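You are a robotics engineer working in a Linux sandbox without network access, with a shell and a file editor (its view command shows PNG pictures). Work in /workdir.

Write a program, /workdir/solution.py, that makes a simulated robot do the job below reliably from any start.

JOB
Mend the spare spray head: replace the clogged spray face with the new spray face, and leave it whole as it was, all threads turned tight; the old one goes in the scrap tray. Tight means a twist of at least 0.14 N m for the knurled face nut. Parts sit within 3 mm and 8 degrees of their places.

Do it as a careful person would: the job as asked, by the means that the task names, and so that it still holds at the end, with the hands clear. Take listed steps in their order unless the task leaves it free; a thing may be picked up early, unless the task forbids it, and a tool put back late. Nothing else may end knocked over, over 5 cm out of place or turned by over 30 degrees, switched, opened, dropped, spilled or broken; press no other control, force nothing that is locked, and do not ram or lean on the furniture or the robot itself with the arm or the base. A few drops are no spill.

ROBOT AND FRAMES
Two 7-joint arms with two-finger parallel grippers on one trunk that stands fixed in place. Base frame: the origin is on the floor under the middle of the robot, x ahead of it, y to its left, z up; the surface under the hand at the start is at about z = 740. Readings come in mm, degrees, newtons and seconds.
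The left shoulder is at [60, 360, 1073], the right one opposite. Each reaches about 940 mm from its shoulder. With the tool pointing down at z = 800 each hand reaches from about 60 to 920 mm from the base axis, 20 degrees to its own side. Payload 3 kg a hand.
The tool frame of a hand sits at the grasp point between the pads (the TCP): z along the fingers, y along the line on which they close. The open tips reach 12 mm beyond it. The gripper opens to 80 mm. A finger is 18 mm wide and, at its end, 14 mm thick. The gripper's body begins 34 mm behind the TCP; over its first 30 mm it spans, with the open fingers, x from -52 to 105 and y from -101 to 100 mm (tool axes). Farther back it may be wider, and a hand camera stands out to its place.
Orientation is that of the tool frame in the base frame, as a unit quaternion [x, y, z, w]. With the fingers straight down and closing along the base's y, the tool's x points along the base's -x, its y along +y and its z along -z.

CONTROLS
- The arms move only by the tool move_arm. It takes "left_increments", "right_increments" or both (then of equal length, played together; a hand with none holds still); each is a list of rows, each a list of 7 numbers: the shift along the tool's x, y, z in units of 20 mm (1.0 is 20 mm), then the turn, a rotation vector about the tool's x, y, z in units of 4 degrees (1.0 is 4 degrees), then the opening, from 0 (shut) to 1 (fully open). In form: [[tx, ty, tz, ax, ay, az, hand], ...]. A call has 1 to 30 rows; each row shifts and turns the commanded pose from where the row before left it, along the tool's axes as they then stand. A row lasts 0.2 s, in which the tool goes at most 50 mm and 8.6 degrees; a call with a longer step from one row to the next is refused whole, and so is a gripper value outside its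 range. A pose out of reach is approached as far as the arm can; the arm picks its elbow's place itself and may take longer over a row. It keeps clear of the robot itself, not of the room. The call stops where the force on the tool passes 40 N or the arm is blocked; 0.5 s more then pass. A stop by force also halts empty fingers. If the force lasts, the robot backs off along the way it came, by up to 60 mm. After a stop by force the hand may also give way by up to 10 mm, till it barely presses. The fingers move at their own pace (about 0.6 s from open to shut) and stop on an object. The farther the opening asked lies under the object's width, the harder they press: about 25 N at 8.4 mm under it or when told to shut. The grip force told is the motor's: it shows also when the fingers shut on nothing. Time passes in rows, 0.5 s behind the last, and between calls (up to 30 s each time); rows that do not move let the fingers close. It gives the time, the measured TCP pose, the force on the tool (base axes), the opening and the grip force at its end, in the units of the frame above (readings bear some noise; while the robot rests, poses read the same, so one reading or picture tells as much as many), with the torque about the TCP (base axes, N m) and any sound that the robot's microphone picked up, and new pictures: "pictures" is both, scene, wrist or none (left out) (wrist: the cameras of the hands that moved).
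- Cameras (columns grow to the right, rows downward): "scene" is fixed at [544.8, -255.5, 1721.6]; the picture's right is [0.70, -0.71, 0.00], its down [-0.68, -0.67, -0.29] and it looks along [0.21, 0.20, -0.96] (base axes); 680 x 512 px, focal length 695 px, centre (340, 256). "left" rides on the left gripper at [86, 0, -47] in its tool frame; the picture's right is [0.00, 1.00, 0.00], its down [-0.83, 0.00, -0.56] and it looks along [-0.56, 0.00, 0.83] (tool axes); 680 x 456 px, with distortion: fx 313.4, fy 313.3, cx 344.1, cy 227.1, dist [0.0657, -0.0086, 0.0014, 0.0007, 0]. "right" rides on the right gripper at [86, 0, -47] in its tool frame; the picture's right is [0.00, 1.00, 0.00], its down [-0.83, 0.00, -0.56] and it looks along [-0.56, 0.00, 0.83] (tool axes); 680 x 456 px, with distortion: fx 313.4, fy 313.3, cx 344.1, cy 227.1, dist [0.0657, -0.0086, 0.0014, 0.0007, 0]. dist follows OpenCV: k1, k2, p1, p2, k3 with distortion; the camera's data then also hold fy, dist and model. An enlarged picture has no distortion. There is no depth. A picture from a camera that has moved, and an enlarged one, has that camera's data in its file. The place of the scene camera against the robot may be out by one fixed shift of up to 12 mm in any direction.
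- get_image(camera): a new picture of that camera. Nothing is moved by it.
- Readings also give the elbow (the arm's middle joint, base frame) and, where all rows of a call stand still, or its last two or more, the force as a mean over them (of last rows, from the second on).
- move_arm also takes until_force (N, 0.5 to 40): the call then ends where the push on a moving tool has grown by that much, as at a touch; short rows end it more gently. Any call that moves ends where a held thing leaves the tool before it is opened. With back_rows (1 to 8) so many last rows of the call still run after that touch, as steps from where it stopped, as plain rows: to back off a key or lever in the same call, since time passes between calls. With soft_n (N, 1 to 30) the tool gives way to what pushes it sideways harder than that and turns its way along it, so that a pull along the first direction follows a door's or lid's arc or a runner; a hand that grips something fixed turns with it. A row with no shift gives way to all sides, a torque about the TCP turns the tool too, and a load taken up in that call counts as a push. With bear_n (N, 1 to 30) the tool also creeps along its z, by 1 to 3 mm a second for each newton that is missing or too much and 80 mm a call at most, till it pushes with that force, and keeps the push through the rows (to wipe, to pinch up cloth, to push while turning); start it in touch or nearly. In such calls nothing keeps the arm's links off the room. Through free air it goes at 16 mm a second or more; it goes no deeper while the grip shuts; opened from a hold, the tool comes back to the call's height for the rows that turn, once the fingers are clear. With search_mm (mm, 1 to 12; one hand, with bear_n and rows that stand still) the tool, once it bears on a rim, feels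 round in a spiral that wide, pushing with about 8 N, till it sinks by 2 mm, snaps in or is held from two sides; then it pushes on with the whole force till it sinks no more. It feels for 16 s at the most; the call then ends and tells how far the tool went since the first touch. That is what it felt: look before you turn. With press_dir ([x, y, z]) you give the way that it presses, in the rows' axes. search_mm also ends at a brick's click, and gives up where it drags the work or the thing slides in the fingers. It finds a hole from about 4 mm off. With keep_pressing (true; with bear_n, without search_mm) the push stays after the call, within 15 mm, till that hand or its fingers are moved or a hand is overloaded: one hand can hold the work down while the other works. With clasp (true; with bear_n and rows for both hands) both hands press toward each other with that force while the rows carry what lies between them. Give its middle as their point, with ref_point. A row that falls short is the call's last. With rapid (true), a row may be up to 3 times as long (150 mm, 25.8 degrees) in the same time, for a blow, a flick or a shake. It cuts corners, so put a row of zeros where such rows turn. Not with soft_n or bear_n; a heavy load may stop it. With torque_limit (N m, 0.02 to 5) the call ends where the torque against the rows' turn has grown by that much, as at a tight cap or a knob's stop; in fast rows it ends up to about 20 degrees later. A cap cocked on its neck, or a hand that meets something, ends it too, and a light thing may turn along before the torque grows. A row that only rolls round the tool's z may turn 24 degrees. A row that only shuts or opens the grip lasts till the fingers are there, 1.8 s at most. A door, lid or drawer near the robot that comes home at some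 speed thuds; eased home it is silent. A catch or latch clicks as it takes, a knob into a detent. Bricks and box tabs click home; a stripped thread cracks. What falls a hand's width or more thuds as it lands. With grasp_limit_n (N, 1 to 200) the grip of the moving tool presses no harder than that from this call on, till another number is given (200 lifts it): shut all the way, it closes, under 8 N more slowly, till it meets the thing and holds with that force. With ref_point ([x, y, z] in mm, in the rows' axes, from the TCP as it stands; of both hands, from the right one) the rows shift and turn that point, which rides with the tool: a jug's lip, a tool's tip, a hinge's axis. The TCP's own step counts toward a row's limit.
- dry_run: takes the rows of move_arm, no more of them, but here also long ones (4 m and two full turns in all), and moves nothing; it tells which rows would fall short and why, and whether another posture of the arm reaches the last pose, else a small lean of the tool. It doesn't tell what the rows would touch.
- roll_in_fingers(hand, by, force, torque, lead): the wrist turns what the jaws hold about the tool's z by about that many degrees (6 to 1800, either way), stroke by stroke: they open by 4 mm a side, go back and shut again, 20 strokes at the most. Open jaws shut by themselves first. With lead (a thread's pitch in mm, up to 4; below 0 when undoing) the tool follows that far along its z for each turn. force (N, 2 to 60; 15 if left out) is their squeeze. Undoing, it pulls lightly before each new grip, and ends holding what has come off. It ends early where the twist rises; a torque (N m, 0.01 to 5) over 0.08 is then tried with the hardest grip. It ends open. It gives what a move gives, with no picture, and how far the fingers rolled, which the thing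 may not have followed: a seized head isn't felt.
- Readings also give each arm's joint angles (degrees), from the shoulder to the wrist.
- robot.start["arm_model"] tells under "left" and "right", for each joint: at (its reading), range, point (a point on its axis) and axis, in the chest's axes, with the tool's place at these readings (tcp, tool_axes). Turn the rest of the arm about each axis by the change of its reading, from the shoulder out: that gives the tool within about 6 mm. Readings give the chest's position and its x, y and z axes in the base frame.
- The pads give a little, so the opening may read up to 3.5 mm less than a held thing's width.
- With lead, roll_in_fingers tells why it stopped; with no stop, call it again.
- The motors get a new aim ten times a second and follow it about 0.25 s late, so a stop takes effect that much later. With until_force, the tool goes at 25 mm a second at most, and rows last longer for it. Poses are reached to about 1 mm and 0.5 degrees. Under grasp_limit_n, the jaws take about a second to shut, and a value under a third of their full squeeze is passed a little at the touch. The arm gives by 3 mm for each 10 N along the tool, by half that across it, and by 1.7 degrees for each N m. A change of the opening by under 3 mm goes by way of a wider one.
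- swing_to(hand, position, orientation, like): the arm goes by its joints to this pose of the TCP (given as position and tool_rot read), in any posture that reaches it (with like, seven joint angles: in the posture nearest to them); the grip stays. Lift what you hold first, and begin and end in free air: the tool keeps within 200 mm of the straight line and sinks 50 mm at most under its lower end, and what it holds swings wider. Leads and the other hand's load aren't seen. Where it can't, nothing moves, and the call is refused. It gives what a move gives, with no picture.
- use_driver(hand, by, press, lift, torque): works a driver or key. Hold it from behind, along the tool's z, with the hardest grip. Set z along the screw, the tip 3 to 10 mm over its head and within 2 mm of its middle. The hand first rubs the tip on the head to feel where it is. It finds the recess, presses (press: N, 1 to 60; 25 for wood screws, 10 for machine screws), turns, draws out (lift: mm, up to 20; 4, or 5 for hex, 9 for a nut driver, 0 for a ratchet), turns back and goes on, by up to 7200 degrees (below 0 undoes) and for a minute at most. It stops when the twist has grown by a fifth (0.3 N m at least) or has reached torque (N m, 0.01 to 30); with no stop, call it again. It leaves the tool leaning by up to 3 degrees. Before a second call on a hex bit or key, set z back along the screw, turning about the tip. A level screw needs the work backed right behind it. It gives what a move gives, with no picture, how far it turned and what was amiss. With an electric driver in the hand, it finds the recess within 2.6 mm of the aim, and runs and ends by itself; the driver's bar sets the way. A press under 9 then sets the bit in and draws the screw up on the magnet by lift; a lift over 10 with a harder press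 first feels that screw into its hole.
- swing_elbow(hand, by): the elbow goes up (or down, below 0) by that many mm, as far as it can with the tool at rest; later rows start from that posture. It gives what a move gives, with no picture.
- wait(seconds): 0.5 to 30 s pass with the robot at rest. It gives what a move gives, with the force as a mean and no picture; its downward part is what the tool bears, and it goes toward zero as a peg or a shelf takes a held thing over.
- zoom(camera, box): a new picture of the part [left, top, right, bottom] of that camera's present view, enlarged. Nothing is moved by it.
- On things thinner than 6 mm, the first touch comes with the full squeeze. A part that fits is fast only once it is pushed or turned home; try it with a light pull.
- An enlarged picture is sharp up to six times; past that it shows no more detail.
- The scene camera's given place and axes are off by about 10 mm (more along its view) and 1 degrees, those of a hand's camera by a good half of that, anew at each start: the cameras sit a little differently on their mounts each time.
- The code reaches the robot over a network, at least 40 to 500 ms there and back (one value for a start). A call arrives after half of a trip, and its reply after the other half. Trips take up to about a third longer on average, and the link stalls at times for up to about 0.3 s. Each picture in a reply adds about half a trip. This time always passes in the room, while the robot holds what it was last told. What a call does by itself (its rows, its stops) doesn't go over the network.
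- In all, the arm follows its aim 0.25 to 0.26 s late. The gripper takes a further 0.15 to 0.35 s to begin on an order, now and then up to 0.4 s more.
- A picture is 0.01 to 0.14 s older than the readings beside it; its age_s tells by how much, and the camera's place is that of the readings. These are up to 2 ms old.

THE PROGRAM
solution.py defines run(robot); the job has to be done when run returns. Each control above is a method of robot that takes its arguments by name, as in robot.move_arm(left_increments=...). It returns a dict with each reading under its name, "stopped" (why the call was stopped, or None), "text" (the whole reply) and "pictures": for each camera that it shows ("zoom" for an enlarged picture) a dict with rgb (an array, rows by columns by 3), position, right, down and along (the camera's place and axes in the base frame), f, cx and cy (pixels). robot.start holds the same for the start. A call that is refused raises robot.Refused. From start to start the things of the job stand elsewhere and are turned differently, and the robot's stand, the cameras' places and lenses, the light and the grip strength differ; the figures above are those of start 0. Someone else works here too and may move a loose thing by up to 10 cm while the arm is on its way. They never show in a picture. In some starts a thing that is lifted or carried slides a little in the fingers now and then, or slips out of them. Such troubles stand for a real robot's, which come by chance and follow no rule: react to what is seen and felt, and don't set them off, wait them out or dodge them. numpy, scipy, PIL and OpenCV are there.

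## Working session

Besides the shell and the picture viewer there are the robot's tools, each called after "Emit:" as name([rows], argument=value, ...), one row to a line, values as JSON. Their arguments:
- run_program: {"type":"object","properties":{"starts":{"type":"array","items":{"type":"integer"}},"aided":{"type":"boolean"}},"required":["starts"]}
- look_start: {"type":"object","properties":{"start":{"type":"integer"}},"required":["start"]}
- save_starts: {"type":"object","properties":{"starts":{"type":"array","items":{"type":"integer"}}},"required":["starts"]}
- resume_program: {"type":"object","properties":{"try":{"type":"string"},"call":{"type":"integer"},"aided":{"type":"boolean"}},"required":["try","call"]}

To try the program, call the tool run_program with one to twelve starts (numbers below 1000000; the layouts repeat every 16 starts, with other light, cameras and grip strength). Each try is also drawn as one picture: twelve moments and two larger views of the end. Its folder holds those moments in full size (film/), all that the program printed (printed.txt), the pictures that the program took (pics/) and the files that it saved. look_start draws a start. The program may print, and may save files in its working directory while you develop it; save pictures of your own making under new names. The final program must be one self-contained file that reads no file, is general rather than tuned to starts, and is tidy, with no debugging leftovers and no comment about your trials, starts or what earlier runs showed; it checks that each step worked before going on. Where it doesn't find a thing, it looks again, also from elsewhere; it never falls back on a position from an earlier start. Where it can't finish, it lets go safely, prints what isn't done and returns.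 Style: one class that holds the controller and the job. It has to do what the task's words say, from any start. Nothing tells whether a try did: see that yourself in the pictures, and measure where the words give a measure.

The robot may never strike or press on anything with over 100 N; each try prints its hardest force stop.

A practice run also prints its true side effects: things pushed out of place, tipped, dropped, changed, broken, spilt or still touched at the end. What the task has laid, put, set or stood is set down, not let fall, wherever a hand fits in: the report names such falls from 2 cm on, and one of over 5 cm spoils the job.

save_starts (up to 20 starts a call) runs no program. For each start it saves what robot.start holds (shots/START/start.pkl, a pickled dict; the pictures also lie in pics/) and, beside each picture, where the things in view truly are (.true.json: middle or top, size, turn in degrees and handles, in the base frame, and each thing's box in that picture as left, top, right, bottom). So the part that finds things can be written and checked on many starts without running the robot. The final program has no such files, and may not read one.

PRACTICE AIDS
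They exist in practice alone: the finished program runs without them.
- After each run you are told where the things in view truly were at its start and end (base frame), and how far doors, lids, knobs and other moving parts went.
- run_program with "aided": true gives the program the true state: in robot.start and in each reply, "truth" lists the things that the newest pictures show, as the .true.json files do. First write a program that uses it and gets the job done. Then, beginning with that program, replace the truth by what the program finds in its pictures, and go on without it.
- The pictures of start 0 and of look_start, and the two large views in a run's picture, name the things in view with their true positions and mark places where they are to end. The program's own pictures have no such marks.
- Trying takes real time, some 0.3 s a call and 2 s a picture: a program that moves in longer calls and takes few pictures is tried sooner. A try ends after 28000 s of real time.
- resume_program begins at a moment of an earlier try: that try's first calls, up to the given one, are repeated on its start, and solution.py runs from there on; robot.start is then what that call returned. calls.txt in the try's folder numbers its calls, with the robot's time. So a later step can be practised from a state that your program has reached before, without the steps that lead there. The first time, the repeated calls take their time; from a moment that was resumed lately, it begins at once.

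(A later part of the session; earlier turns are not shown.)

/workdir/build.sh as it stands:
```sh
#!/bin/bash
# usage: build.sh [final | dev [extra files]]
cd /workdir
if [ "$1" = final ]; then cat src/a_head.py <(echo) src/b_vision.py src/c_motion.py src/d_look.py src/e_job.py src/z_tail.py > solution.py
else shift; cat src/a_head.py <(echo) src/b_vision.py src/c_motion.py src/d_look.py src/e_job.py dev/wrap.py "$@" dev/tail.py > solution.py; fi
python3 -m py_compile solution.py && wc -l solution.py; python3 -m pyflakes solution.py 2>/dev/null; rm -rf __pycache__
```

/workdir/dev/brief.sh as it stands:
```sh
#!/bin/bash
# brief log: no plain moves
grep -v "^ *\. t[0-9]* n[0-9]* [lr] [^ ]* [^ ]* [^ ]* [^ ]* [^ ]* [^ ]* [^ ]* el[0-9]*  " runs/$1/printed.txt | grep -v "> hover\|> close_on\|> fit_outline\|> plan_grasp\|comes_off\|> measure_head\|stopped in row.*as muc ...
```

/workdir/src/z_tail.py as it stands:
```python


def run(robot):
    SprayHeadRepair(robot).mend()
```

```bash
cd /workdir; for r in 014_start12 014_start8; do echo == $r; dev/brief.sh $r 190 | grep -v "view [0-9]\|fit_outline" | sed -n '/take_off knurled/,$p' | head -150; done | cut -c1-190
```

```text
== 014_start12
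> take_off knurled face nut
 > unscrew
  < measure_head None [805.8, -51.7, 830.0][0.83, 4.3, 1.28, 0.07, 0.48, 0.77] true spare spr[797, -91, 791]y-101t0 new spray[671, 155, 746]y144t0 bumper ri[805, -52, 820]y-101t0 knurled f[8
  < close_on None offset [-0.1, 0.0, 8.5][0.01, -0.0, -1.0] at [805.8, -51.7, 840.5] true knurled f[805, -52, 840]y-101t0 
  < close_on None offset [-0.6, 0.0, 8.6][-0.01, 0.01, -1.0] at [805.8, -51.7, 841.2] true knurled f[805, -52, 841]y141t0 
  < close_on None offset [0.4, 0.0, 8.5][-0.01, -0.0, -1.0] at [805.8, -51.7, 841.8] true knurled f[805, -52, 842]y22t0 
  < close_on None offset [0.2, 0.0, 9.2][0.01, -0.0, -1.0] at [805.8, -51.7, 842.5] true knurled f[805, -52, 842]y-96t0 
  < close_on None offset [0.4, 0.0, 9.1][-0.0, 0.01, -1.0] at [805.8, -51.7, 843.2] true knurled f[805, -52, 843]y143t0 
  < close_on None offset [-0.4, 0.0, 9.3][-0.0, -0.0, -1.0] at [805.8, -51.7, 843.8] true knurled f[805, -52, 844]y22t0 
  < close_on None offset [0.0, 0.0, 8.3][-0.0, 0.0, -1.0] at [805.8, -51.7, 844.5] true knurled f[805, -52, 844]y140t0 
  < close_on None offset [-0.4, 0.0, 9.4][-0.01, -0.01, -1.0] at [805.8, -51.7, 845.2] true knurled f[805, -52, 845]y21t0 
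  < close_on None offset [-0.0, 0.0, 8.4][0.01, -0.0, -1.0] at [805.8, -51.7, 845.8] true knurled f[805, -52, 845]y-97t0 
  < close_on None offset [-0.1, 0.0, 9.3][-0.01, 0.01, -1.0] at [805.8, -51.7, 846.5] true knurled f[805, -52, 846]y143t0 
> turn_over
 > point_across [625.8, 90.0, 915.0] 0
 > point_across [626.9, 9.5, 915.2] 90
 < close_on None offset [0.8, 0.0, 8.0][0.02, -0.0, 1.0] at [626.9, 9.5, 915.2] true knurled f[627, 11, 915]y179t90 
> park
 > set_down {hand=left position=[620.2, 20.6, 758.6] room=20}
 < set_down True  
> locate knurled face nut
 > examine knurled face nut [619.0, 20.7, 750.5]
 < examine True [619.1, 20.9, 750.5][-0.0, -0.0, -1.0] true knurled f[619, 21, 750]y145t180 
< close_on None offset [2.4, 0.0, 6.3][0.37, -0.0, 0.93] at [619.1, 20.9, 750.5] true knurled f[619, 21, 750]y145t180 
> fetch knurled face nut
 > locate knurled face nut
  > examine knurled face nut [619.6, 25.8, 750.5]
  < examine True [629.3, 20.6, 751.6][-0.27, 0.96, -0.06] true knurled f[629, 20, 751]y-164t90 
 > pick_up knurled face nut right
  < plan_grasp {hand=left position=[629.9, 18.4, 756.5] room=13.33}  
  > read_part knurled face nut
  < read_part True [629.2, 20.6, 751.6][-0.27, 0.96, -0.06] true knurled f[629, 20, 751]y-164t90 
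  < close_on None offset [-0.6, -0.0, 5.8][0.79, 0.01, 0.62] at [629.2, 20.6, 751.6] true knurled f[630, 21, 751]y-164t90 
 > park [right]
  > set_down {hand=left position=[599.2, -37.2, 759.5] room=20}
  < set_down True  
 > locate knurled face nut
  > examine knurled face nut [600.3, -40.5, 750.5]
  < examine True [599.5, -27.3, 750.5][-0.0, -0.0, -1.0] true knurled f[599, -28, 750]y103t180 
 > pick_up knurled face nut left
  < plan_grasp {hand=left position=[599.5, -27.3, 759.0] room=20}  
  > read_part knurled face nut
  < read_part True [599.0, -27.0, 750.5][-0.0, -0.0, -1.0] true knurled f[599, -28, 750]y103t180 
  < close_on None offset [-0.8, -0.0, 8.3][0.01, -0.0, 1.0] at [599.0, -27.0, 750.5] true knurled f[600, -28, 750]y103t180 
 > turn_over
  > point_across [625.8, -90.0, 915.0] 0
  > point_across [629.1, -9.4, 917.0] 90
  < close_on None offset [-0.9, -0.0, 8.9][0.01, -0.01, -1.0] at [629.1, -9.4, 917.0] true knurled f[629, -9, 917]y180t90 
> park
 > set_down {hand=right position=[619.7, -19.3, 759.5] room=20}
 < set_down True  
> locate knurled face nut
 > examine knurled face nut [620.4, -21.3, 750.5]
 < examine True [620.8, -20.8, 750.5][0.0, 0.0, 1.0] true knurled f[620, -21, 750]y-164t0 
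> take_off bumper ring
 < measure_head None [806.4, -51.6, 830.0][0.83, 4.3, 1.28, 0.07, 0.48, 0.77] true spare spr[797, -91, 791]y-101t0 new spray[671, 155, 746]y144t0 bumper ri[805, -52, 820]y-101t0 knurled f[62
 < close_on None offset [-1.9, -0.0, 2.0][0.0, 0.0, -1.0] at [806.4, -51.6, 820.0] true bumper ri[805, -52, 820]y-101t0 
 . t358 n5 r 804.9,-51.5,831.5 e0.0,0.0,22 F-3.6,-2.2,-2.3 Tz-0.01 o59.2 g24.9 j1,28,-1,75,1 el1060 heard: pop bumper ri[805, -52, 829]y-101t0
> turn_over
 > point_across [626.4, 90.0, 915.0] 0
 > point_across [628.1, -0.4, 913.5] 90
 < close_on None offset [-0.6, -0.0, 1.4][-0.0, -0.0, 1.0] at [628.1, -0.4, 913.5] true bumper ri[627, -1, 914]y180t90 
> park
 > set_down {hand=left position=[579.8, 79.5, 755.5] room=20}
 < set_down True  
> locate bumper ring
 > examine bumper ring [580.3, 80.0, 754.0]
 < examine True [580.5, 80.2, 754.0][-0.0, -0.0, -1.0] true bumper ri[580, 80, 754]y103t180 
< close_on None offset [1.2, 0.0, 3.4][0.37, -0.01, 0.93] at [580.5, 80.2, 754.0] true bumper ri[580, 80, 754]y103t180 
> fetch bumper ring
 > locate bumper ring
  > examine bumper ring [579.4, 83.4, 754.0]
  < examine True [587.9, 78.7, 770.1][-0.31, 0.95, -0.01] true bumper ri[587, 78, 770]y18t90 
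 > pick_up bumper ring right
  < plan_grasp {hand=left position=[588.9, 75.6, 772.4] room=14.52}  
  > read_part bumper ring
  < read_part True [588.1, 78.9, 770.1][-0.3, 0.95, -0.01] true bumper ri[587, 78, 770]y18t90 
  < close_on None offset [-0.4, 0.0, 4.0][0.57, 0.01, 0.82] at [588.1, 78.9, 770.1] true bumper ri[588, 79, 770]y18t90 
 > park [right]
  > set_down {hand=left position=[559.4, 81.9, 762.9] room=20}
  < set_down True  
 > locate bumper ring
  > examine bumper ring [559.0, 80.2, 754.0]
  < examine True [558.7, 82.8, 754.0][-0.0, -0.0, -1.0] true bumper ri[558, 83, 754]y92t180 
 > pick_up bumper ring left
  < plan_grasp {hand=left position=[558.7, 82.8, 755.5] room=20}  
  > read_part bumper ring
  < read_part True [558.2, 83.0, 754.0][-0.0, -0.0, -1.0] true bumper ri[558, 83, 754]y92t180 
  < close_on None offset [-0.2, -0.0, 1.5][-0.0, 0.0, 1.0] at [558.2, 83.0, 754.0] true bumper ri[558, 83, 754]y92t180 
 > turn_over
  > point_across [626.4, -90.0, 915.0] 0
  > point_across [629.0, -1.7, 913.5] 90
  < close_on None offset [0.3, 0.0, 1.1][-0.0, 0.01, -1.0] at [629.0, -1.7, 913.5] true bumper ri[629, -2, 913]y-180t90 
> park
 > set_down {hand=right position=[580.2, 79.8, 755.5] room=20}
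 < set_down True  
> locate bumper ring
 > examine bumper ring [581.0, 80.8, 754.0]
 < examine True [582.0, 81.1, 754.0][0.0, 0.0, 1.0] true bumper ri[581, 81, 754]y-123t0 
> take_off clogged spray face
 < measure_head None [806.7, -51.4, 830.0][0.83, 4.3, 1.28, 0.07, 0.48, 0.77] true spare spr[797, -91, 791]y-101t0 new spray[671, 155, 746]y144t0 bumper ri[581, 81, 754]y-123t0 knurled f[620
 < close_on None offset [-1.7, 0.0, 7.7][0.0, -0.0, -1.0] at [806.7, -51.4, 824.0] true clogged s[806, -52, 825]y-101t0 
> turn_over
 > point_across [626.7, 90.0, 915.0] 0
 > point_across [628.8, 7.2, 915.0] 90
 < close_on None offset [0.0, -0.0, 7.2][-0.0, 0.0, 1.0] at [628.8, 7.2, 915.0] true clogged s[628, 6, 915]y180t90 
> park
 > set_down {hand=left position=[520.0, -39.9, 753.2] room=20}
 < set_down True  
> locate clogged spray face
 > examine clogged spray face [520.1, -39.7, 746.0]
 < examine True [520.5, -39.2, 746.0][-0.0, -0.0, -1.0] true  
> scrap clogged spray face
 > pick_up clogged spray face right
  < plan_grasp {hand=right position=[520.5, -39.2, 753.6] room=20}  
  > read_part clogged spray face
  < read_part True [521.4, -39.4, 746.0][-0.0, -0.0, -1.0] true  
  < close_on None offset [0.0, -0.0, 7.5][0.0, 0.0, 1.0] at [521.4, -39.4, 746.0] true clogged s[521, -40, 746]y84t180 
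 > set_down {hand=right position=[818.9, -328.5, 757.6] room=9.54}
 < set_down True  
 > find_tray [{hand=right}]
 < find_tray {score=0.81 yaw=99 at=[816.1, -323.8, 740.0]}  
 > read_part clogged spray face
 < read_part True [818.6, -329.5, 750.0][-0.0, -0.0, -1.0] true clogged s[818, -330, 750]y44t180 
> pick_up new spray face right
 < plan_grasp {hand=left position=[672.0, 154.0, 753.6] room=19.60}  
 > read_part new spray face
 < read_part True [671.1, 155.6, 746.0][0.0, 0.0, 1.0] true new spray[671, 155, 746]y144t0 
 < close_on None offset [-0.4, 0.0, 8.1][0.01, 0.0, -1.0] at [671.1, 155.6, 746.0] true new spray[671, 155, 746]y144t0 
> turn_over
 > point_across [626.7, -90.0, 915.0] 0
 > point_across [626.4, -6.3, 915.9] 90
 < close_on None offset [-0.1, 0.0, 6.9][0.01, -0.01, 1.0] at [626.4, -6.3, 915.9] true new spray[626, -7, 916]y-180t90 
 SWING 686.0 [-24.1, -12.9, 2.8, 144.3, 0.8, 48.7, -22.0] None
> park
 > set_down {hand=right position=[579.9, -119.8, 753.0] room=20}
 < set_down True  
> locate new spray face
 > examine new spray face [579.7, -119.6, 746.0]
 < examine True [581.0, -119.3, 746.0][-0.0, -0.0, -1.0] true new spray[580, -120, 746]y-134t180 
> survey 0
< survey [{hand=right},{hand=left}]  
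> fit_face new spray face
 > fetch new spray face
  > pick_up new spray face left
   < plan_grasp {hand=left position=[581.0, -119.3, 753.6] room=20}  
   > read_part new spray face
   < read_part True [579.9, -118.7, 746.0][-0.0, -0.0, -1.0] true new spray[580, -120, 746]y-134t180 
   < close_on None offset [-0.1, -0.0, 6.8][-0.0, 0.0, 1.0] at [579.9, -118.7, 746.0] true new spray[580, -120, 746]y-134t180 
  > turn_over
== 014_start8
> take_off knurled face nut
 > unscrew
  < measure_head None [622.6, -4.1, 830.0][-0.24, 5.4, -5.71, 0.25, 0.07, 0.81] true spare spr[639, -40, 791]y-65t0 new spray[589, 192, 746]y18t0 bumper ri[622, -3, 820]y-65t0 knurled f[622,
  < close_on None offset [0.1, 0.0, 9.1][-0.0, -0.0, -1.0] at [622.6, -4.1, 840.5] true knurled f[621, -3, 840]y-65t0 
  < close_on None offset [-0.1, 0.0, 9.6][-0.0, -0.0, -1.0] at [622.6, -4.1, 841.2] true knurled f[622, -3, 841]y176t0 
  < close_on None offset [0.0, 0.0, 8.6][0.0, -0.0, -1.0] at [622.6, -4.1, 841.8] true knurled f[621, -3, 842]y58t0 
  < close_on None offset [-0.5, 0.0, 9.0][0.0, 0.01, -1.0] at [622.6, -4.1, 842.5] true knurled f[621, -3, 842]y-61t0 
  < close_on None offset [-0.4, 0.0, 8.7][-0.01, 0.0, -1.0] at [622.6, -4.1, 843.2] true knurled f[621, -3, 843]y-180t0 
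  < close_on None offset [-0.3, 0.0, 7.8][0.0, 0.01, -1.0] at [622.6, -4.1, 843.8] true knurled f[621, -3, 844]y61t0 
  < close_on None offset [0.4, 0.0, 8.7][-0.01, -0.0, -1.0] at [622.6, -4.1, 844.5] true knurled f[621, -3, 844]y-58t0 
  < close_on None offset [0.2, 0.0, 8.4][0.0, -0.01, -1.0] at [622.6, -4.1, 845.2] true knurled f[621, -3, 845]y-177t0 
  < close_on None offset [0.6, 0.0, 7.9][0.01, 0.02, -1.0] at [622.6, -4.1, 845.8] true knurled f[621, -3, 846]y63t0 
> turn_over
 > point_across [442.6, 90.0, 915.0] 0
 > point_across [443.7, 8.4, 914.6] 90
 < close_on None offset [0.5, -0.0, 8.0][0.02, 0.02, 1.0] at [443.7, 8.4, 914.6] true knurled f[443, 8, 914]y179t90 
> park
 > set_down {hand=left position=[500.2, 100.3, 758.7] room=20}
 < set_down True  
> locate knurled face nut
 > examine knurled face nut [500.4, 99.9, 750.5]
 < examine True [500.7, 100.2, 750.5][-0.0, -0.0, -1.0] true knurled f[501, 100, 750]y-145t180 
< close_on None offset [3.0, -0.0, 6.1][0.37, -0.0, 0.93] at [500.7, 100.2, 750.5] true knurled f[501, 100, 751]y-145t180 
> fetch knurled face nut
 > locate knurled face nut
  > examine knurled face nut [499.2, 105.3, 750.5]
  < examine True [509.3, 95.2, 751.4][-0.26, 0.96, -0.04] true knurled f[509, 95, 751]y-165t90 
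 > pick_up knurled face nut right
  < plan_grasp {hand=left position=[509.1, 95.9, 755.4] room=18.61}  
  > read_part knurled face nut
  < read_part True [509.1, 96.0, 751.4][-0.25, 0.97, -0.04] true knurled f[509, 95, 751]y-165t90 
  < close_on None offset [-0.4, 0.0, 4.1][0.99, 0.01, -0.13] at [509.1, 96.0, 751.4] true knurled f[509, 95, 751]y-164t89 
 > park [right]
  > set_down {hand=left position=[498.3, 98.3, 758.5] room=20}
  < set_down True  
 > locate knurled face nut
  > examine knurled face nut [500.7, 100.1, 750.5]
  < examine True [491.2, 86.1, 750.5][0.0, 0.0, 1.0] true knurled f[491, 86, 750]y154t0 
 > pick_up knurled face nut right
  < plan_grasp {hand=right position=[491.2, 86.1, 759.0] room=20}  
  SWING 281.8 [4.8, -14.3, -25.9, 144.2, -8.4, 49.0, -15.0] None
  > read_part knurled face nut
  < read_part True [492.0, 85.8, 750.5][0.0, 0.0, 1.0] true knurled f[491, 86, 750]y154t0 
  < close_on None offset [-0.2, -0.0, 8.8][-0.0, -0.01, -1.0] at [492.0, 85.8, 750.5] true knurled f[492, 86, 751]y153t0 
> park
 > set_down {hand=right position=[499.9, 99.8, 759.4] room=20}
 < set_down True  
> locate knurled face nut
 > examine knurled face nut [500.9, 99.4, 750.5]
 < examine True [500.9, 98.6, 750.5][0.0, 0.0, 1.0] true knurled f[500, 99, 750]y133t0 
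> take_off bumper ring
 < measure_head None [623.0, -3.1, 830.0][-0.24, 5.4, -5.71, 0.25, 0.07, 0.81] true spare spr[639, -39, 791]y-64t0 new spray[589, 192, 746]y18t0 bumper ri[621, -3, 820]y-64t0 knurled f[500, 
 < close_on None offset [0.1, -0.0, 2.1][-0.0, -0.0, -1.0] at [623.0, -3.1, 820.0] true bumper ri[621, -3, 820]y-65t0 
 . t328 n5 r 622.1,-2.9,831.4 e0.1,-0.1,32 F0.3,0.0,0.0 Tz-0.02 o58.5 g36.2 j26,99,-24,44,15 el1258 heard: pop bumper ri[621, -4, 829]y-65t0
> turn_over
 > point_across [443.0, 90.0, 915.0] 0
 > point_across [443.7, 2.1, 916.7] 90
 < close_on None offset [-1.3, -0.0, 1.6][0.0, 0.0, 1.0] at [443.7, 2.1, 916.7] true bumper ri[443, 2, 917]y178t90 
> park
 > set_down {hand=left position=[498.9, -100.7, 755.7] room=20}
 < set_down True  
> locate bumper ring
 > examine bumper ring [499.7, -100.7, 754.0]
 < examine True [499.6, -100.9, 754.0][-0.0, -0.0, -1.0] true bumper ri[500, -101, 754]y37t180 
< close_on None offset [1.2, 0.0, 2.6][0.37, 0.01, 0.93] at [499.6, -100.9, 754.0] true bumper ri[500, -101, 754]y36t180 
> fetch bumper ring
 > locate bumper ring
  > examine bumper ring [500.3, -103.4, 754.0]
  < examine True [489.5, -52.3, 754.0][0.0, 0.0, 1.0] true bumper ri[489, -52, 754]y-21t0 
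 > pick_up bumper ring right
  < plan_grasp {hand=right position=[489.5, -52.3, 755.5] room=20}  
  > read_part bumper ring
  < read_part True [489.5, -52.4, 754.0][0.0, 0.0, 1.0] true bumper ri[489, -52, 754]y-21t0 
  < close_on None offset [0.1, -0.0, 1.4][0.0, -0.0, -1.0] at [489.5, -52.4, 754.0] true bumper ri[489, -52, 754]y-20t0 
> park
 > set_down {hand=right position=[500.1, -99.9, 755.5] room=20}
 < set_down True  
> locate bumper ring
 > examine bumper ring [500.1, -100.6, 754.0]
 < examine True [500.8, -100.9, 754.0][0.0, 0.0, 1.0] true bumper ri[500, -101, 754]y-20t0 
> take_off clogged spray face
 < measure_head None [623.4, -3.1, 830.0][-0.24, 5.4, -5.71, 0.25, 0.07, 0.81] true spare spr[639, -39, 791]y-65t0 new spray[589, 192, 746]y18t0 bumper ri[500, -101, 754]y-20t0 knurled f[500
 < close_on None offset [-0.3, 0.0, 7.7][-0.0, -0.0, -1.0] at [623.4, -3.1, 824.0] true clogged s[622, -4, 824]y-66t1 
> turn_over
 > point_across [443.4, 90.0, 915.0] 0
 > point_across [443.1, 7.7, 915.8] 90
 < close_on None offset [0.2, -0.0, 7.6][-0.0, -0.0, 1.0] at [443.1, 7.7, 915.8] true clogged s[442, 8, 916]y-178t90 
> park
 > set_down {hand=left position=[500.0, 280.2, 753.7] room=20}
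 < set_down True  
> locate clogged spray face
 > examine clogged spray face [499.8, 278.8, 746.0]
 < examine True [499.9, 278.8, 746.0][-0.0, -0.0, -1.0] true clogged s[500, 279, 746]y99t180 
> scrap clogged spray face
 > pick_up clogged spray face right
  < plan_grasp {hand=right position=[499.9, 278.8, 753.6] room=20}  
  > read_part clogged spray face
   MOVED clogged spray face [500.0, 282.0, 746.0] [507.0, 333.0, 746.0] -1.0 tilt 180
  < read_part False [499.9, 278.8, 746.0][-0.0, -0.0, -1.0] true clogged s[507, 333, 746]y98t180 
  > locate clogged spray face
   > examine clogged spray face [499.9, 278.8, 746.0]
   < examine True [507.4, 332.9, 746.0][-0.0, -0.0, -1.0] true clogged s[507, 333, 746]y98t180 
  < plan_grasp {hand=left position=[507.4, 332.9, 753.6] room=20}  
  > read_part clogged spray face
  < read_part True [506.5, 333.2, 746.0][-0.0, -0.0, -1.0] true clogged s[507, 333, 746]y98t180 
  < close_on None offset [-0.1, -0.0, 7.5][0.0, 0.0, 1.0] at [506.5, 333.2, 746.0] true clogged s[507, 333, 746]y98t180 
 > park [right]
  > set_down {hand=left position=[500.0, 260.1, 753.5] room=20}
  < set_down True  
 > pick_up clogged spray face right
  < plan_grasp {hand=right position=[499.8, 260.3, 753.6] room=20}  
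  > read_part clogged spray face
  < read_part True [500.9, 259.9, 746.0][-0.0, -0.0, -1.0] true  
  < close_on None offset [-0.0, -0.0, 7.4][0.01, -0.0, 1.0] at [500.9, 259.9, 746.0] true clogged s[501, 260, 746]y97t180 
 > set_down {hand=right position=[738.1, -264.4, 757.5] room=9.43}
 < set_down True  
 > find_tray [{hand=right}]
 < find_tray {score=0.82 yaw=87 at=[736.4, -260.3, 740.0]}  
 > read_part clogged spray face
 < read_part True [739.0, -262.9, 750.0][-0.0, -0.0, -1.0] true clogged s[738, -263, 750]y17t180 
> pick_up new spray face right
 < plan_grasp {hand=right position=[588.0, 192.0, 753.6] room=16.00}  
 > read_part new spray face
 < read_part True [589.0, 192.0, 746.0][0.0, 0.0, 1.0] true new spray[589, 192, 746]y18t0 
 < close_on None offset [-0.2, 0.0, 7.1][-0.0, -0.0, -1.0] at [589.0, 192.0, 746.0] true new spray[589, 192, 746]y18t0 
> turn_over
 > point_across [443.4, 90.0, 915.0] 0
 > point_across [444.8, 6.7, 914.4] 90
 < close_on None offset [-0.2, -0.0, 7.9][-0.0, -0.0, 1.0] at [444.8, 6.7, 914.4] true new spray[445, 7, 915]y-180t90 
> park
 > set_down {hand=left position=[500.0, 279.8, 753.9] room=20}
 < set_down True  
> locate new spray face
 > examine new spray face [500.5, 279.8, 746.0]
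 < examine True [500.3, 279.1, 746.0][-0.0, -0.0, -1.0] true new spray[501, 279, 746]y162t180 
> survey 0
< survey [{hand=left},{hand=right}]  
> fit_face new spray face
 > fetch new spray face
  > pick_up new spray face left
   < plan_grasp {hand=left position=[500.3, 279.1, 753.6] room=20}  
   > read_part new spray face
   < read_part True [500.2, 279.5, 746.0][-0.0, -0.0, -1.0] true new spray[501, 279, 746]y162t180 
   < close_on None offset [-0.0, -0.0, 7.2][-0.0, 0.0, 1.0] at [500.2, 279.5, 746.0] true new spray[501, 280, 746]y163t180 
  > turn_over
   > point_across [443.4, -90.0, 915.0] 0
   > point_across [444.3, -6.4, 914.0] 90
   < close_on None offset [-1.2, 0.0, 7.9][-0.0, 0.01, -1.0] at [444.3, -6.4, 914.0] true new spray[444, -7, 914]y-180t90 
 > lower_onto_head new spray face 0 12.00 -6
  < measure_head None [622.4, -3.4, 830.0][-0.24, 5.4, -5.71, 0.25, 0.07, 0.81] true spare spr[639, -39, 791]y-65t0 new spray[625, -2, 881]y-101t0 bumper ri[500, -101, 754]y-20t0 knurled f[5
```

```bash
cd /workdir && ./build.sh dev && nproc
```

```text
1443 solution.py
2
```

Emit:
run_program(starts=[16,18,19,20,21,23,25,26,27,29,30,31], aided=true)

```text
start 16: the program ran to its end; ended at 463 s after 278 calls; force stops 0; side effects: none; picture: runs/015_start16/film.png
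truly, at the start (base frame, mm): spare spray valve middle [690.0, -105.0, 791.0], turned -81.0 degrees; new spray face middle [833.0, -25.0, 746.0], turned 1.0 degrees; bumper ring middle [683.0, -65.0, 820.0], turned -81.0 degrees; knurled face nut middle [683.0, -65.0, 840.0], turned -81.0 degrees; clogged spray face middle [683.0, -65.0, 824.0], turned -81.0 degrees; scrap top [819.0, -314.0, 744.0], turned -118.0 degrees; spare parts pan middle [805.0, 150.0, 747.0], turned -90.0 degrees
truly, at the end (base frame, mm): spare spray valve middle [689.0, -104.0, 791.0], turned -80.0 degrees; new spray face middle [682.0, -66.0, 824.0], turned -113.0 degrees; bumper ring middle [682.0, -65.0, 820.0], turned -85.0 degrees; knurled face nut middle [682.0, -65.0, 840.0], turned -34.0 degrees; clogged spray face middle [828.0, -318.0, 750.0], turned -99.0 degrees; scrap top [819.0, -314.0, 744.0], turned -118.0 degrees; blue tape gun middle [763.0, 645.0, 769.0], turned 5.0 degrees; brown carton right bottom flap middle [645.0, 843.0, 744.0], turned to -0.0 degrees (shut 90.0, open 0.0)
truly, parts that move: brown carton right bottom flap turns from 90 (shut) to 0 (open) degrees: -0 at the start, -0 to -0 on the way, -0 at the end
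 683.3,-65.4,848.5 e0.0,-0.2,-175 F0.0,0.3,-0.1 Tz0.03 o36.4 g0.1 j35,92,-32,51,-141 el1238  
  . t440 n5 r 683.1,-65.2,848.9 e0.3,-0.2,70 F-0.3,-0.4,0.2 Tz0.0 o36.4 g0.0 j15,94,-13,47,-37 el1260  
  . t440 n1 r 683.2,-66.1,848.3 e-0.3,0.1,71 F0.9,0.3,-0.1 Tz0.03 o36.4 g0.0 j15,93,-14,48,-38 el1258  
  > close_on knurled face nut
   . t441 n1 r 682.1,-65.6,848.2 e-0.3,0.2,71 F-1.8,-0.1,0.4 Tz0.01 o21.1 g32.9 j15,93,-14,48,-38 el1258  
  < close_on None offset [0.6, -0.0, 7.7][0.02, 0.01, -1.0] at [683.3, -66.7, 840.5] true knurled f[682, -65, 840]y-27t0 cpu0.0
  . t445 n10 r 682.0,-65.5,848.2 e-0.2,0.2,41 F-3.4,3.7,0.8 Tz0.26 o21.0 g33.3 j10,94,-9,47,-11 el1260  knurled f[682, -65, 840]y-34t0
  . t446 n1 r 682.1,-65.4,848.4 e-0.2,0.2,41 F-0.8,0.2,-0.1 Tz-0.01 o35.8 g0.0 j10,94,-9,47,-11 el1260  
  . t447 n2 r 683.4,-66.6,848.8 e-0.2,0.1,70 F0.6,-0.7,-0.6 Tz0.0 o35.8 g0.0 j15,93,-14,48,-37 el1257  
  > close_on knurled face nut
   . t448 n1 r 682.1,-66.0,848.5 e-0.4,0.1,70 F-2.2,0.1,0.3 Tz0.03 o21.2 g33.4 j15,93,-13,48,-37 el1257  
  < close_on None offset [0.2, -0.0, 8.0][0.02, 0.02, -1.0] at [683.3, -66.7, 840.5] true knurled f[682, -65, 840]y-34t0 cpu0.0
  . t449 n6 r 682.1,-66.0,848.4 e-0.4,0.2,70 F-0.9,-0.7,0.7 Tz-0.1 o21.2 g32.8 j15,93,-13,48,-36 el1257 stopped in row 2 (right hand): the torque grew by the amount asked; the commanded pose is now the measured one knurled f[682, -65, 840]y-34t0
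 > let_go_on_head knurled face nut
  . t451 n1 r 682.1,-66.0,848.4 e-0.4,0.2,70 F-0.1,-0.1,-0.0 Tz0.01 o41.9 g0.0 j15,93,-13,48,-36 el1257  
  . t452 n2 r 682.3,-66.0,869.3 e-0.4,0.2,70 F-0.4,0.5,-0.2 Tz-0.01 o41.9 g0.0 j15,94,-13,49,-37 el1268  
 > nut_height
  . t452 n1 r 683.2,-66.8,875.4 e-0.4,0.2,70 F0.6,-0.6,0.5 Tz0.01 o41.9 g0.1 j15,93,-13,50,-37 el1269  
  . t454 n1 r 683.2,-66.7,875.4 e-0.4,0.2,70 F0.1,-0.1,0.1 Tz0.01 o0.0 g23.6 j15,93,-13,50,-37 el1269  
  . t456 n8 r 683.2,-66.8,863.4 e-0.4,0.2,70 F-0.4,-0.9,-0.6 Tz-0.01 o0.0 g23.2 j15,93,-13,49,-37 el1266 stopped in row 8 (right hand): the force on the tool changed by as much as was asked; the commanded pose now lies on the row's line, as far along as t 
  . t457 n1 r 682.3,-66.7,881.4 e-0.4,0.2,70 F0.3,-0.2,-1.0 Tz-0.01 o0.0 g22.8 j15,94,-12,50,-37 el1272  
 < nut_height 0.00  cpu0.0
> recover None
 . t458 n2 l 470.0,519.5,1000.0 e0.2,-0.2,-0 F0.2,-0.4,-0.6 Tz0.0 o79.7 g0.1 j7,145,2,48,-23 el1404  
. t463 n19 r 471.6,-520.2,1001.9 e-0.0,0.1,0 F-1.3,0.4,0.4 Tz0.0 o79.8 g0.0 j-6,144,-2,49,-20 el1400

start 18: the program ran to its end; ended at 41 s after 17 calls; force stops 0; side effects: none; picture: runs/015_start18/film.png
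truly, at the start (base frame, mm): spare spray valve middle [712.0, 36.0, 791.0], turned -125.0 degrees; new spray face middle [695.0, 229.0, 746.0], turned -14.0 degrees; bumper ring middle [735.0, 69.0, 820.0], turned -125.0 degrees; knurled face nut middle [735.0, 69.0, 840.0], turned -125.0 degrees; clogged spray face middle [735.0, 69.0, 824.0], turned -125.0 degrees; scrap top [800.0, -240.0, 744.0], turned -112.0 degrees; spare parts pan middle [805.0, 250.0, 747.0], turned -90.0 degrees; scrap tray middle [800.0, -240.0, 756.0], turned -112.0 degrees
truly, at the end (base frame, mm): spare spray valve middle [712.0, 36.0, 791.0], turned -125.0 degrees; new spray face middle [695.0, 229.0, 746.0], turned -14.0 degrees; bumper ring middle [735.0, 69.0, 820.0], turned -125.0 degrees; knurled face nut middle [735.0, 69.0, 840.0], turned -125.0 degrees; clogged spray face middle [735.0, 69.0, 824.0], turned -125.0 degrees; scrap top [800.0, -240.0, 744.0], turned -112.0 degrees
> prepare None
 > find_head
  > survey 0
   . t2 n7 l 499.1,169.6,1121.1 e0.0,0.0,0 F-1.1,-0.5,-0.2 Tz-0.04 o80.1 g0.0 j12,126,3,68,21 el1399  
   view 1
   . t6 n13 l 471.7,520.5,999.0 e0.0,0.0,0 F0.3,0.4,1.0 Tz0.02 o80.1 g0.0 j-15,144,-4,48,-18 el1396  
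   . t8 n7 r 499.2,-168.9,1119.7 e0.0,-0.1,0 F0.2,0.6,0.4 Tz-0.05 o80.0 g0.0 j8,127,2,67,22 el1399  
   view 2
  < survey [{hand=left},{hand=right}]  cpu0.2
  > survey 1
   . t13 n7 r 600.0,-280.8,1080.3 e-0.0,0.1,0 F-0.4,-0.7,-0.9 Tz-0.02 o80.0 g0.0 j0,118,0,63,8 el1390  
   view 3
   . t17 n11 r 469.9,-519.5,1000.8 e0.0,0.0,0 F-0.2,0.1,0.1 Tz-0.02 o80.0 g0.1 j-16,144,-5,49,-18 el1397  
   . t20 n12 l 600.4,280.0,1079.4 e0.0,0.0,0 F-0.1,0.1,0.1 Tz-0.01 o80.1 g0.0 j2,118,0,63,8 el1389  
   view 4
  < survey [{hand=right},{hand=left}]  cpu0.1
  > survey 2
   . t24 n11 l 438.9,61.1,1060.2 e0.1,0.0,0 F-0.9,0.4,0.1 Tz0.01 o80.1 g0.1 j18,132,4,58,35 el1398  
   view 5
   . t29 n17 l 472.6,519.9,999.9 e-0.2,0.1,-0 F0.4,0.2,0.0 Tz0.0 o80.1 g0.1 j-18,144,-5,49,-18 el1398  
   . t34 n18 r 438.4,-59.9,1060.7 e-0.1,-0.0,0 F-0.5,-0.7,-0.5 Tz-0.01 o80.0 g0.1 j21,132,5,59,35 el1399  
   view 6
  < survey [{hand=left},{hand=right}]  cpu0.2
Stopped: the spray head is not found. Not done: find the spray head; take the nut off; take the bumper ring off; put the clogged face in the scrap tray; fit the new face; fit the bumper ring; turn the nut tight.
> recover None
 . t36 n2 l 470.0,520.2,999.1 e-0.2,0.0,-0 F-0.7,-0.2,0.3 Tz0.0 o80.1 g0.0 j-18,144,-5,49,-18 el1401  
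. t41 n17 r 472.8,-520.1,998.6 e0.0,0.0,0 F0.0,0.5,-0.4 Tz-0.01 o80.0 g0.0 j-15,144,-4,48,-18 el1396

start 19: the program ran to its end; ended at 500 s after 258 calls; force stops 0; side effects: none; picture: runs/015_start19/film.png
truly, at the start (base frame, mm): spare spray valve middle [706.0, 19.0, 791.0], turned -112.0 degrees; new spray face middle [793.0, 285.0, 750.0], turned 162.0 degrees; bumper ring middle [720.0, 56.0, 820.0], turned -112.0 degrees; knurled face nut middle [720.0, 56.0, 840.0], turned -112.0 degrees; clogged spray face middle [720.0, 56.0, 824.0], turned -112.0 degrees; scrap top [779.0, -204.0, 744.0], turned -76.0 degrees; spare parts pan middle [755.0, 250.0, 747.0], turned -90.0 degrees; scrap tray middle [779.0, -204.0, 756.0], turned -76.0 degrees
truly, at the end (base frame, mm): spare spray valve middle [705.0, 19.0, 791.0], turned -111.0 degrees; new spray face middle [721.0, 56.0, 824.0], turned 174.0 degrees; bumper ring middle [720.0, 56.0, 820.0], turned -97.0 degrees; knurled face nut middle [720.0, 56.0, 840.0], turned 170.0 degrees; clogged spray face middle [783.0, -209.0, 750.0], turned -131.0 degrees; scrap top [779.0, -204.0, 744.0], turned -76.0 degrees; blue tape gun middle [713.0, 745.0, 769.0], turned 5.0 degrees
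torque grew by the amount asked; the commanded pose is now the measured one knurled f[720, 56, 840]y179t0
 > tighten
  . t471 n1 l 720.3,56.4,849.3 e0.3,-0.1,43 F-0.1,-0.1,-0.2 Tz-0.03 o36.1 g0.0 j-7,82,6,52,64 el1231  
  . t473 n5 l 720.5,56.5,848.4 e0.4,-0.3,-70 F-0.7,-0.1,0.2 Tz0.03 o36.1 g0.0 j13,82,-13,52,-38 el1227  
  > close_on knurled face nut
   . t475 n1 l 720.1,56.4,848.4 e0.3,-0.2,-70 F-0.4,0.1,0.2 Tz0.02 o21.4 g32.5 j13,82,-13,52,-38 el1223  
  < close_on None offset [-0.8, 0.0, 7.9][-0.0, 0.02, -1.0] at [720.9, 55.8, 840.5] true knurled f[720, 56, 840]y179t0 cpu0.0
  . t479 n10 l 720.3,56.6,848.2 e0.2,0.1,-99 F-5.0,0.1,-0.6 Tz0.25 o21.2 g32.8 j19,81,-18,53,-65 el1219  knurled f[720, 56, 840]y170t0
  . t481 n1 l 720.3,56.7,848.2 e0.2,0.1,-99 F-0.3,-0.2,-0.2 Tz0.01 o36.5 g0.1 j19,81,-18,53,-66 el1219  
  . t482 n2 l 721.1,56.7,849.0 e0.3,0.1,-69 F0.0,-0.4,0.2 Tz0.0 o36.5 g0.1 j13,81,-13,53,-38 el1228  
  > close_on knurled face nut
   . t484 n1 l 720.1,56.3,848.8 e0.4,0.2,-70 F-1.6,-0.2,0.4 Tz0.03 o21.2 g32.9 j13,81,-13,53,-38 el1228  
  < close_on None offset [-0.8, 0.0, 8.3][-0.01, 0.01, -1.0] at [720.9, 55.8, 840.5] true knurled f[720, 56, 840]y170t0 cpu0.0
  . t485 n6 l 720.1,56.2,848.8 e0.3,0.2,-71 F0.5,-1.1,-0.9 Tz-0.04 o21.2 g33.0 j14,81,-13,53,-39 el1226 stopped in row 2 (left hand): the torque grew by the amount asked; the commanded pose is now the measured one knurled f[720, 56, 840]y170t0
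 > let_go_on_head knurled face nut
  . t486 n1 l 720.2,56.2,848.9 e0.3,0.2,-71 F-0.1,-0.3,0.1 Tz-0.04 o42.1 g0.1 j14,81,-13,53,-39 el1226  
  . t488 n2 l 720.3,55.8,869.7 e0.3,0.2,-71 F-0.8,-0.3,0.0 Tz0.0 o42.1 g0.2 j14,81,-12,55,-39 el1235  
 > nut_height
  . t488 n1 l 720.2,55.7,874.6 e0.3,0.2,-71 F0.5,0.3,0.1 Tz0.0 o42.1 g0.0 j14,81,-12,55,-39 el1237  
  . t490 n1 l 720.5,56.1,875.5 e0.3,0.2,-71 F0.0,0.1,0.2 Tz-0.06 o0.0 g23.6 j14,81,-12,55,-39 el1237  
  . t493 n8 l 721.2,57.0,863.3 e0.3,0.2,-71 F0.2,0.4,0.4 Tz0.05 o0.0 g22.9 j14,81,-13,54,-39 el1233 stopped in row 8 (left hand): the force on the tool changed by as much as was asked; the commanded pose now lies on the row's line, as far along as th 
  . t494 n1 l 720.5,56.9,882.9 e0.3,0.2,-71 F0.0,0.4,0.3 Tz0.01 o0.0 g23.4 j14,81,-12,56,-40 el1241  
 < nut_height -0.10  cpu0.0
> recover None
 . t495 n2 r 470.1,-520.2,999.8 e0.0,-0.1,0 F-0.3,-0.1,0.2 Tz-0.01 o80.0 g0.0 j1,144,0,48,-22 el1397  
. t500 n20 l 466.9,519.1,1001.8 e-0.1,-0.2,0 F-0.4,0.0,0.2 Tz0.0 o79.7 g0.1 j-7,145,-2,49,-20 el1398

start 20: the program ran to its end; ended at 438 s after 256 calls; force stops 0; side effects: none; picture: runs/015_start20/film.png
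truly, at the start (base frame, mm): spare spray valve middle [744.0, 126.0, 791.0], turned -83.0 degrees; new spray face middle [640.0, 273.0, 746.0], turned -14.0 degrees; bumper ring middle [739.0, 165.0, 820.0], turned -83.0 degrees; knurled face nut middle [739.0, 165.0, 840.0], turned -83.0 degrees; clogged spray face middle [739.0, 165.0, 824.0], turned -83.0 degrees; scrap top [776.0, -76.0, 744.0], turned -73.0 degrees; scrap tray middle [776.0, -76.0, 756.0], turned -73.0 degrees
truly, at the end (base frame, mm): spare spray valve middle [744.0, 126.0, 791.0], turned -83.0 degrees; new spray face middle [740.0, 166.0, 824.0], turned -30.0 degrees; bumper ring middle [739.0, 166.0, 820.0], turned -90.0 degrees; knurled face nut middle [739.0, 166.0, 840.0], turned -142.0 degrees; clogged spray face middle [784.0, -76.0, 750.0], turned -121.0 degrees; scrap top [776.0, -76.0, 744.0], turned -73.0 degrees; spare parts pan middle [755.0, 350.0, 747.0], turned -90.0 degrees
.1,-0.1,-62 F-0.5,-0.6,-0.6 Tz0.01 o36.0 g0.1 j12,88,-11,49,-39 el1246  
  . t415 n1 l 740.1,166.0,848.8 e0.2,0.0,-60 F0.0,0.9,0.2 Tz0.02 o36.0 g0.1 j12,88,-11,50,-38 el1244  
  > close_on knurled face nut
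   . t416 n1 l 739.1,165.5,850.0 e0.2,0.0,-60 F-2.3,-0.4,1.2 Tz0.0 o21.4 g24.2 j12,88,-11,50,-38 el1249  
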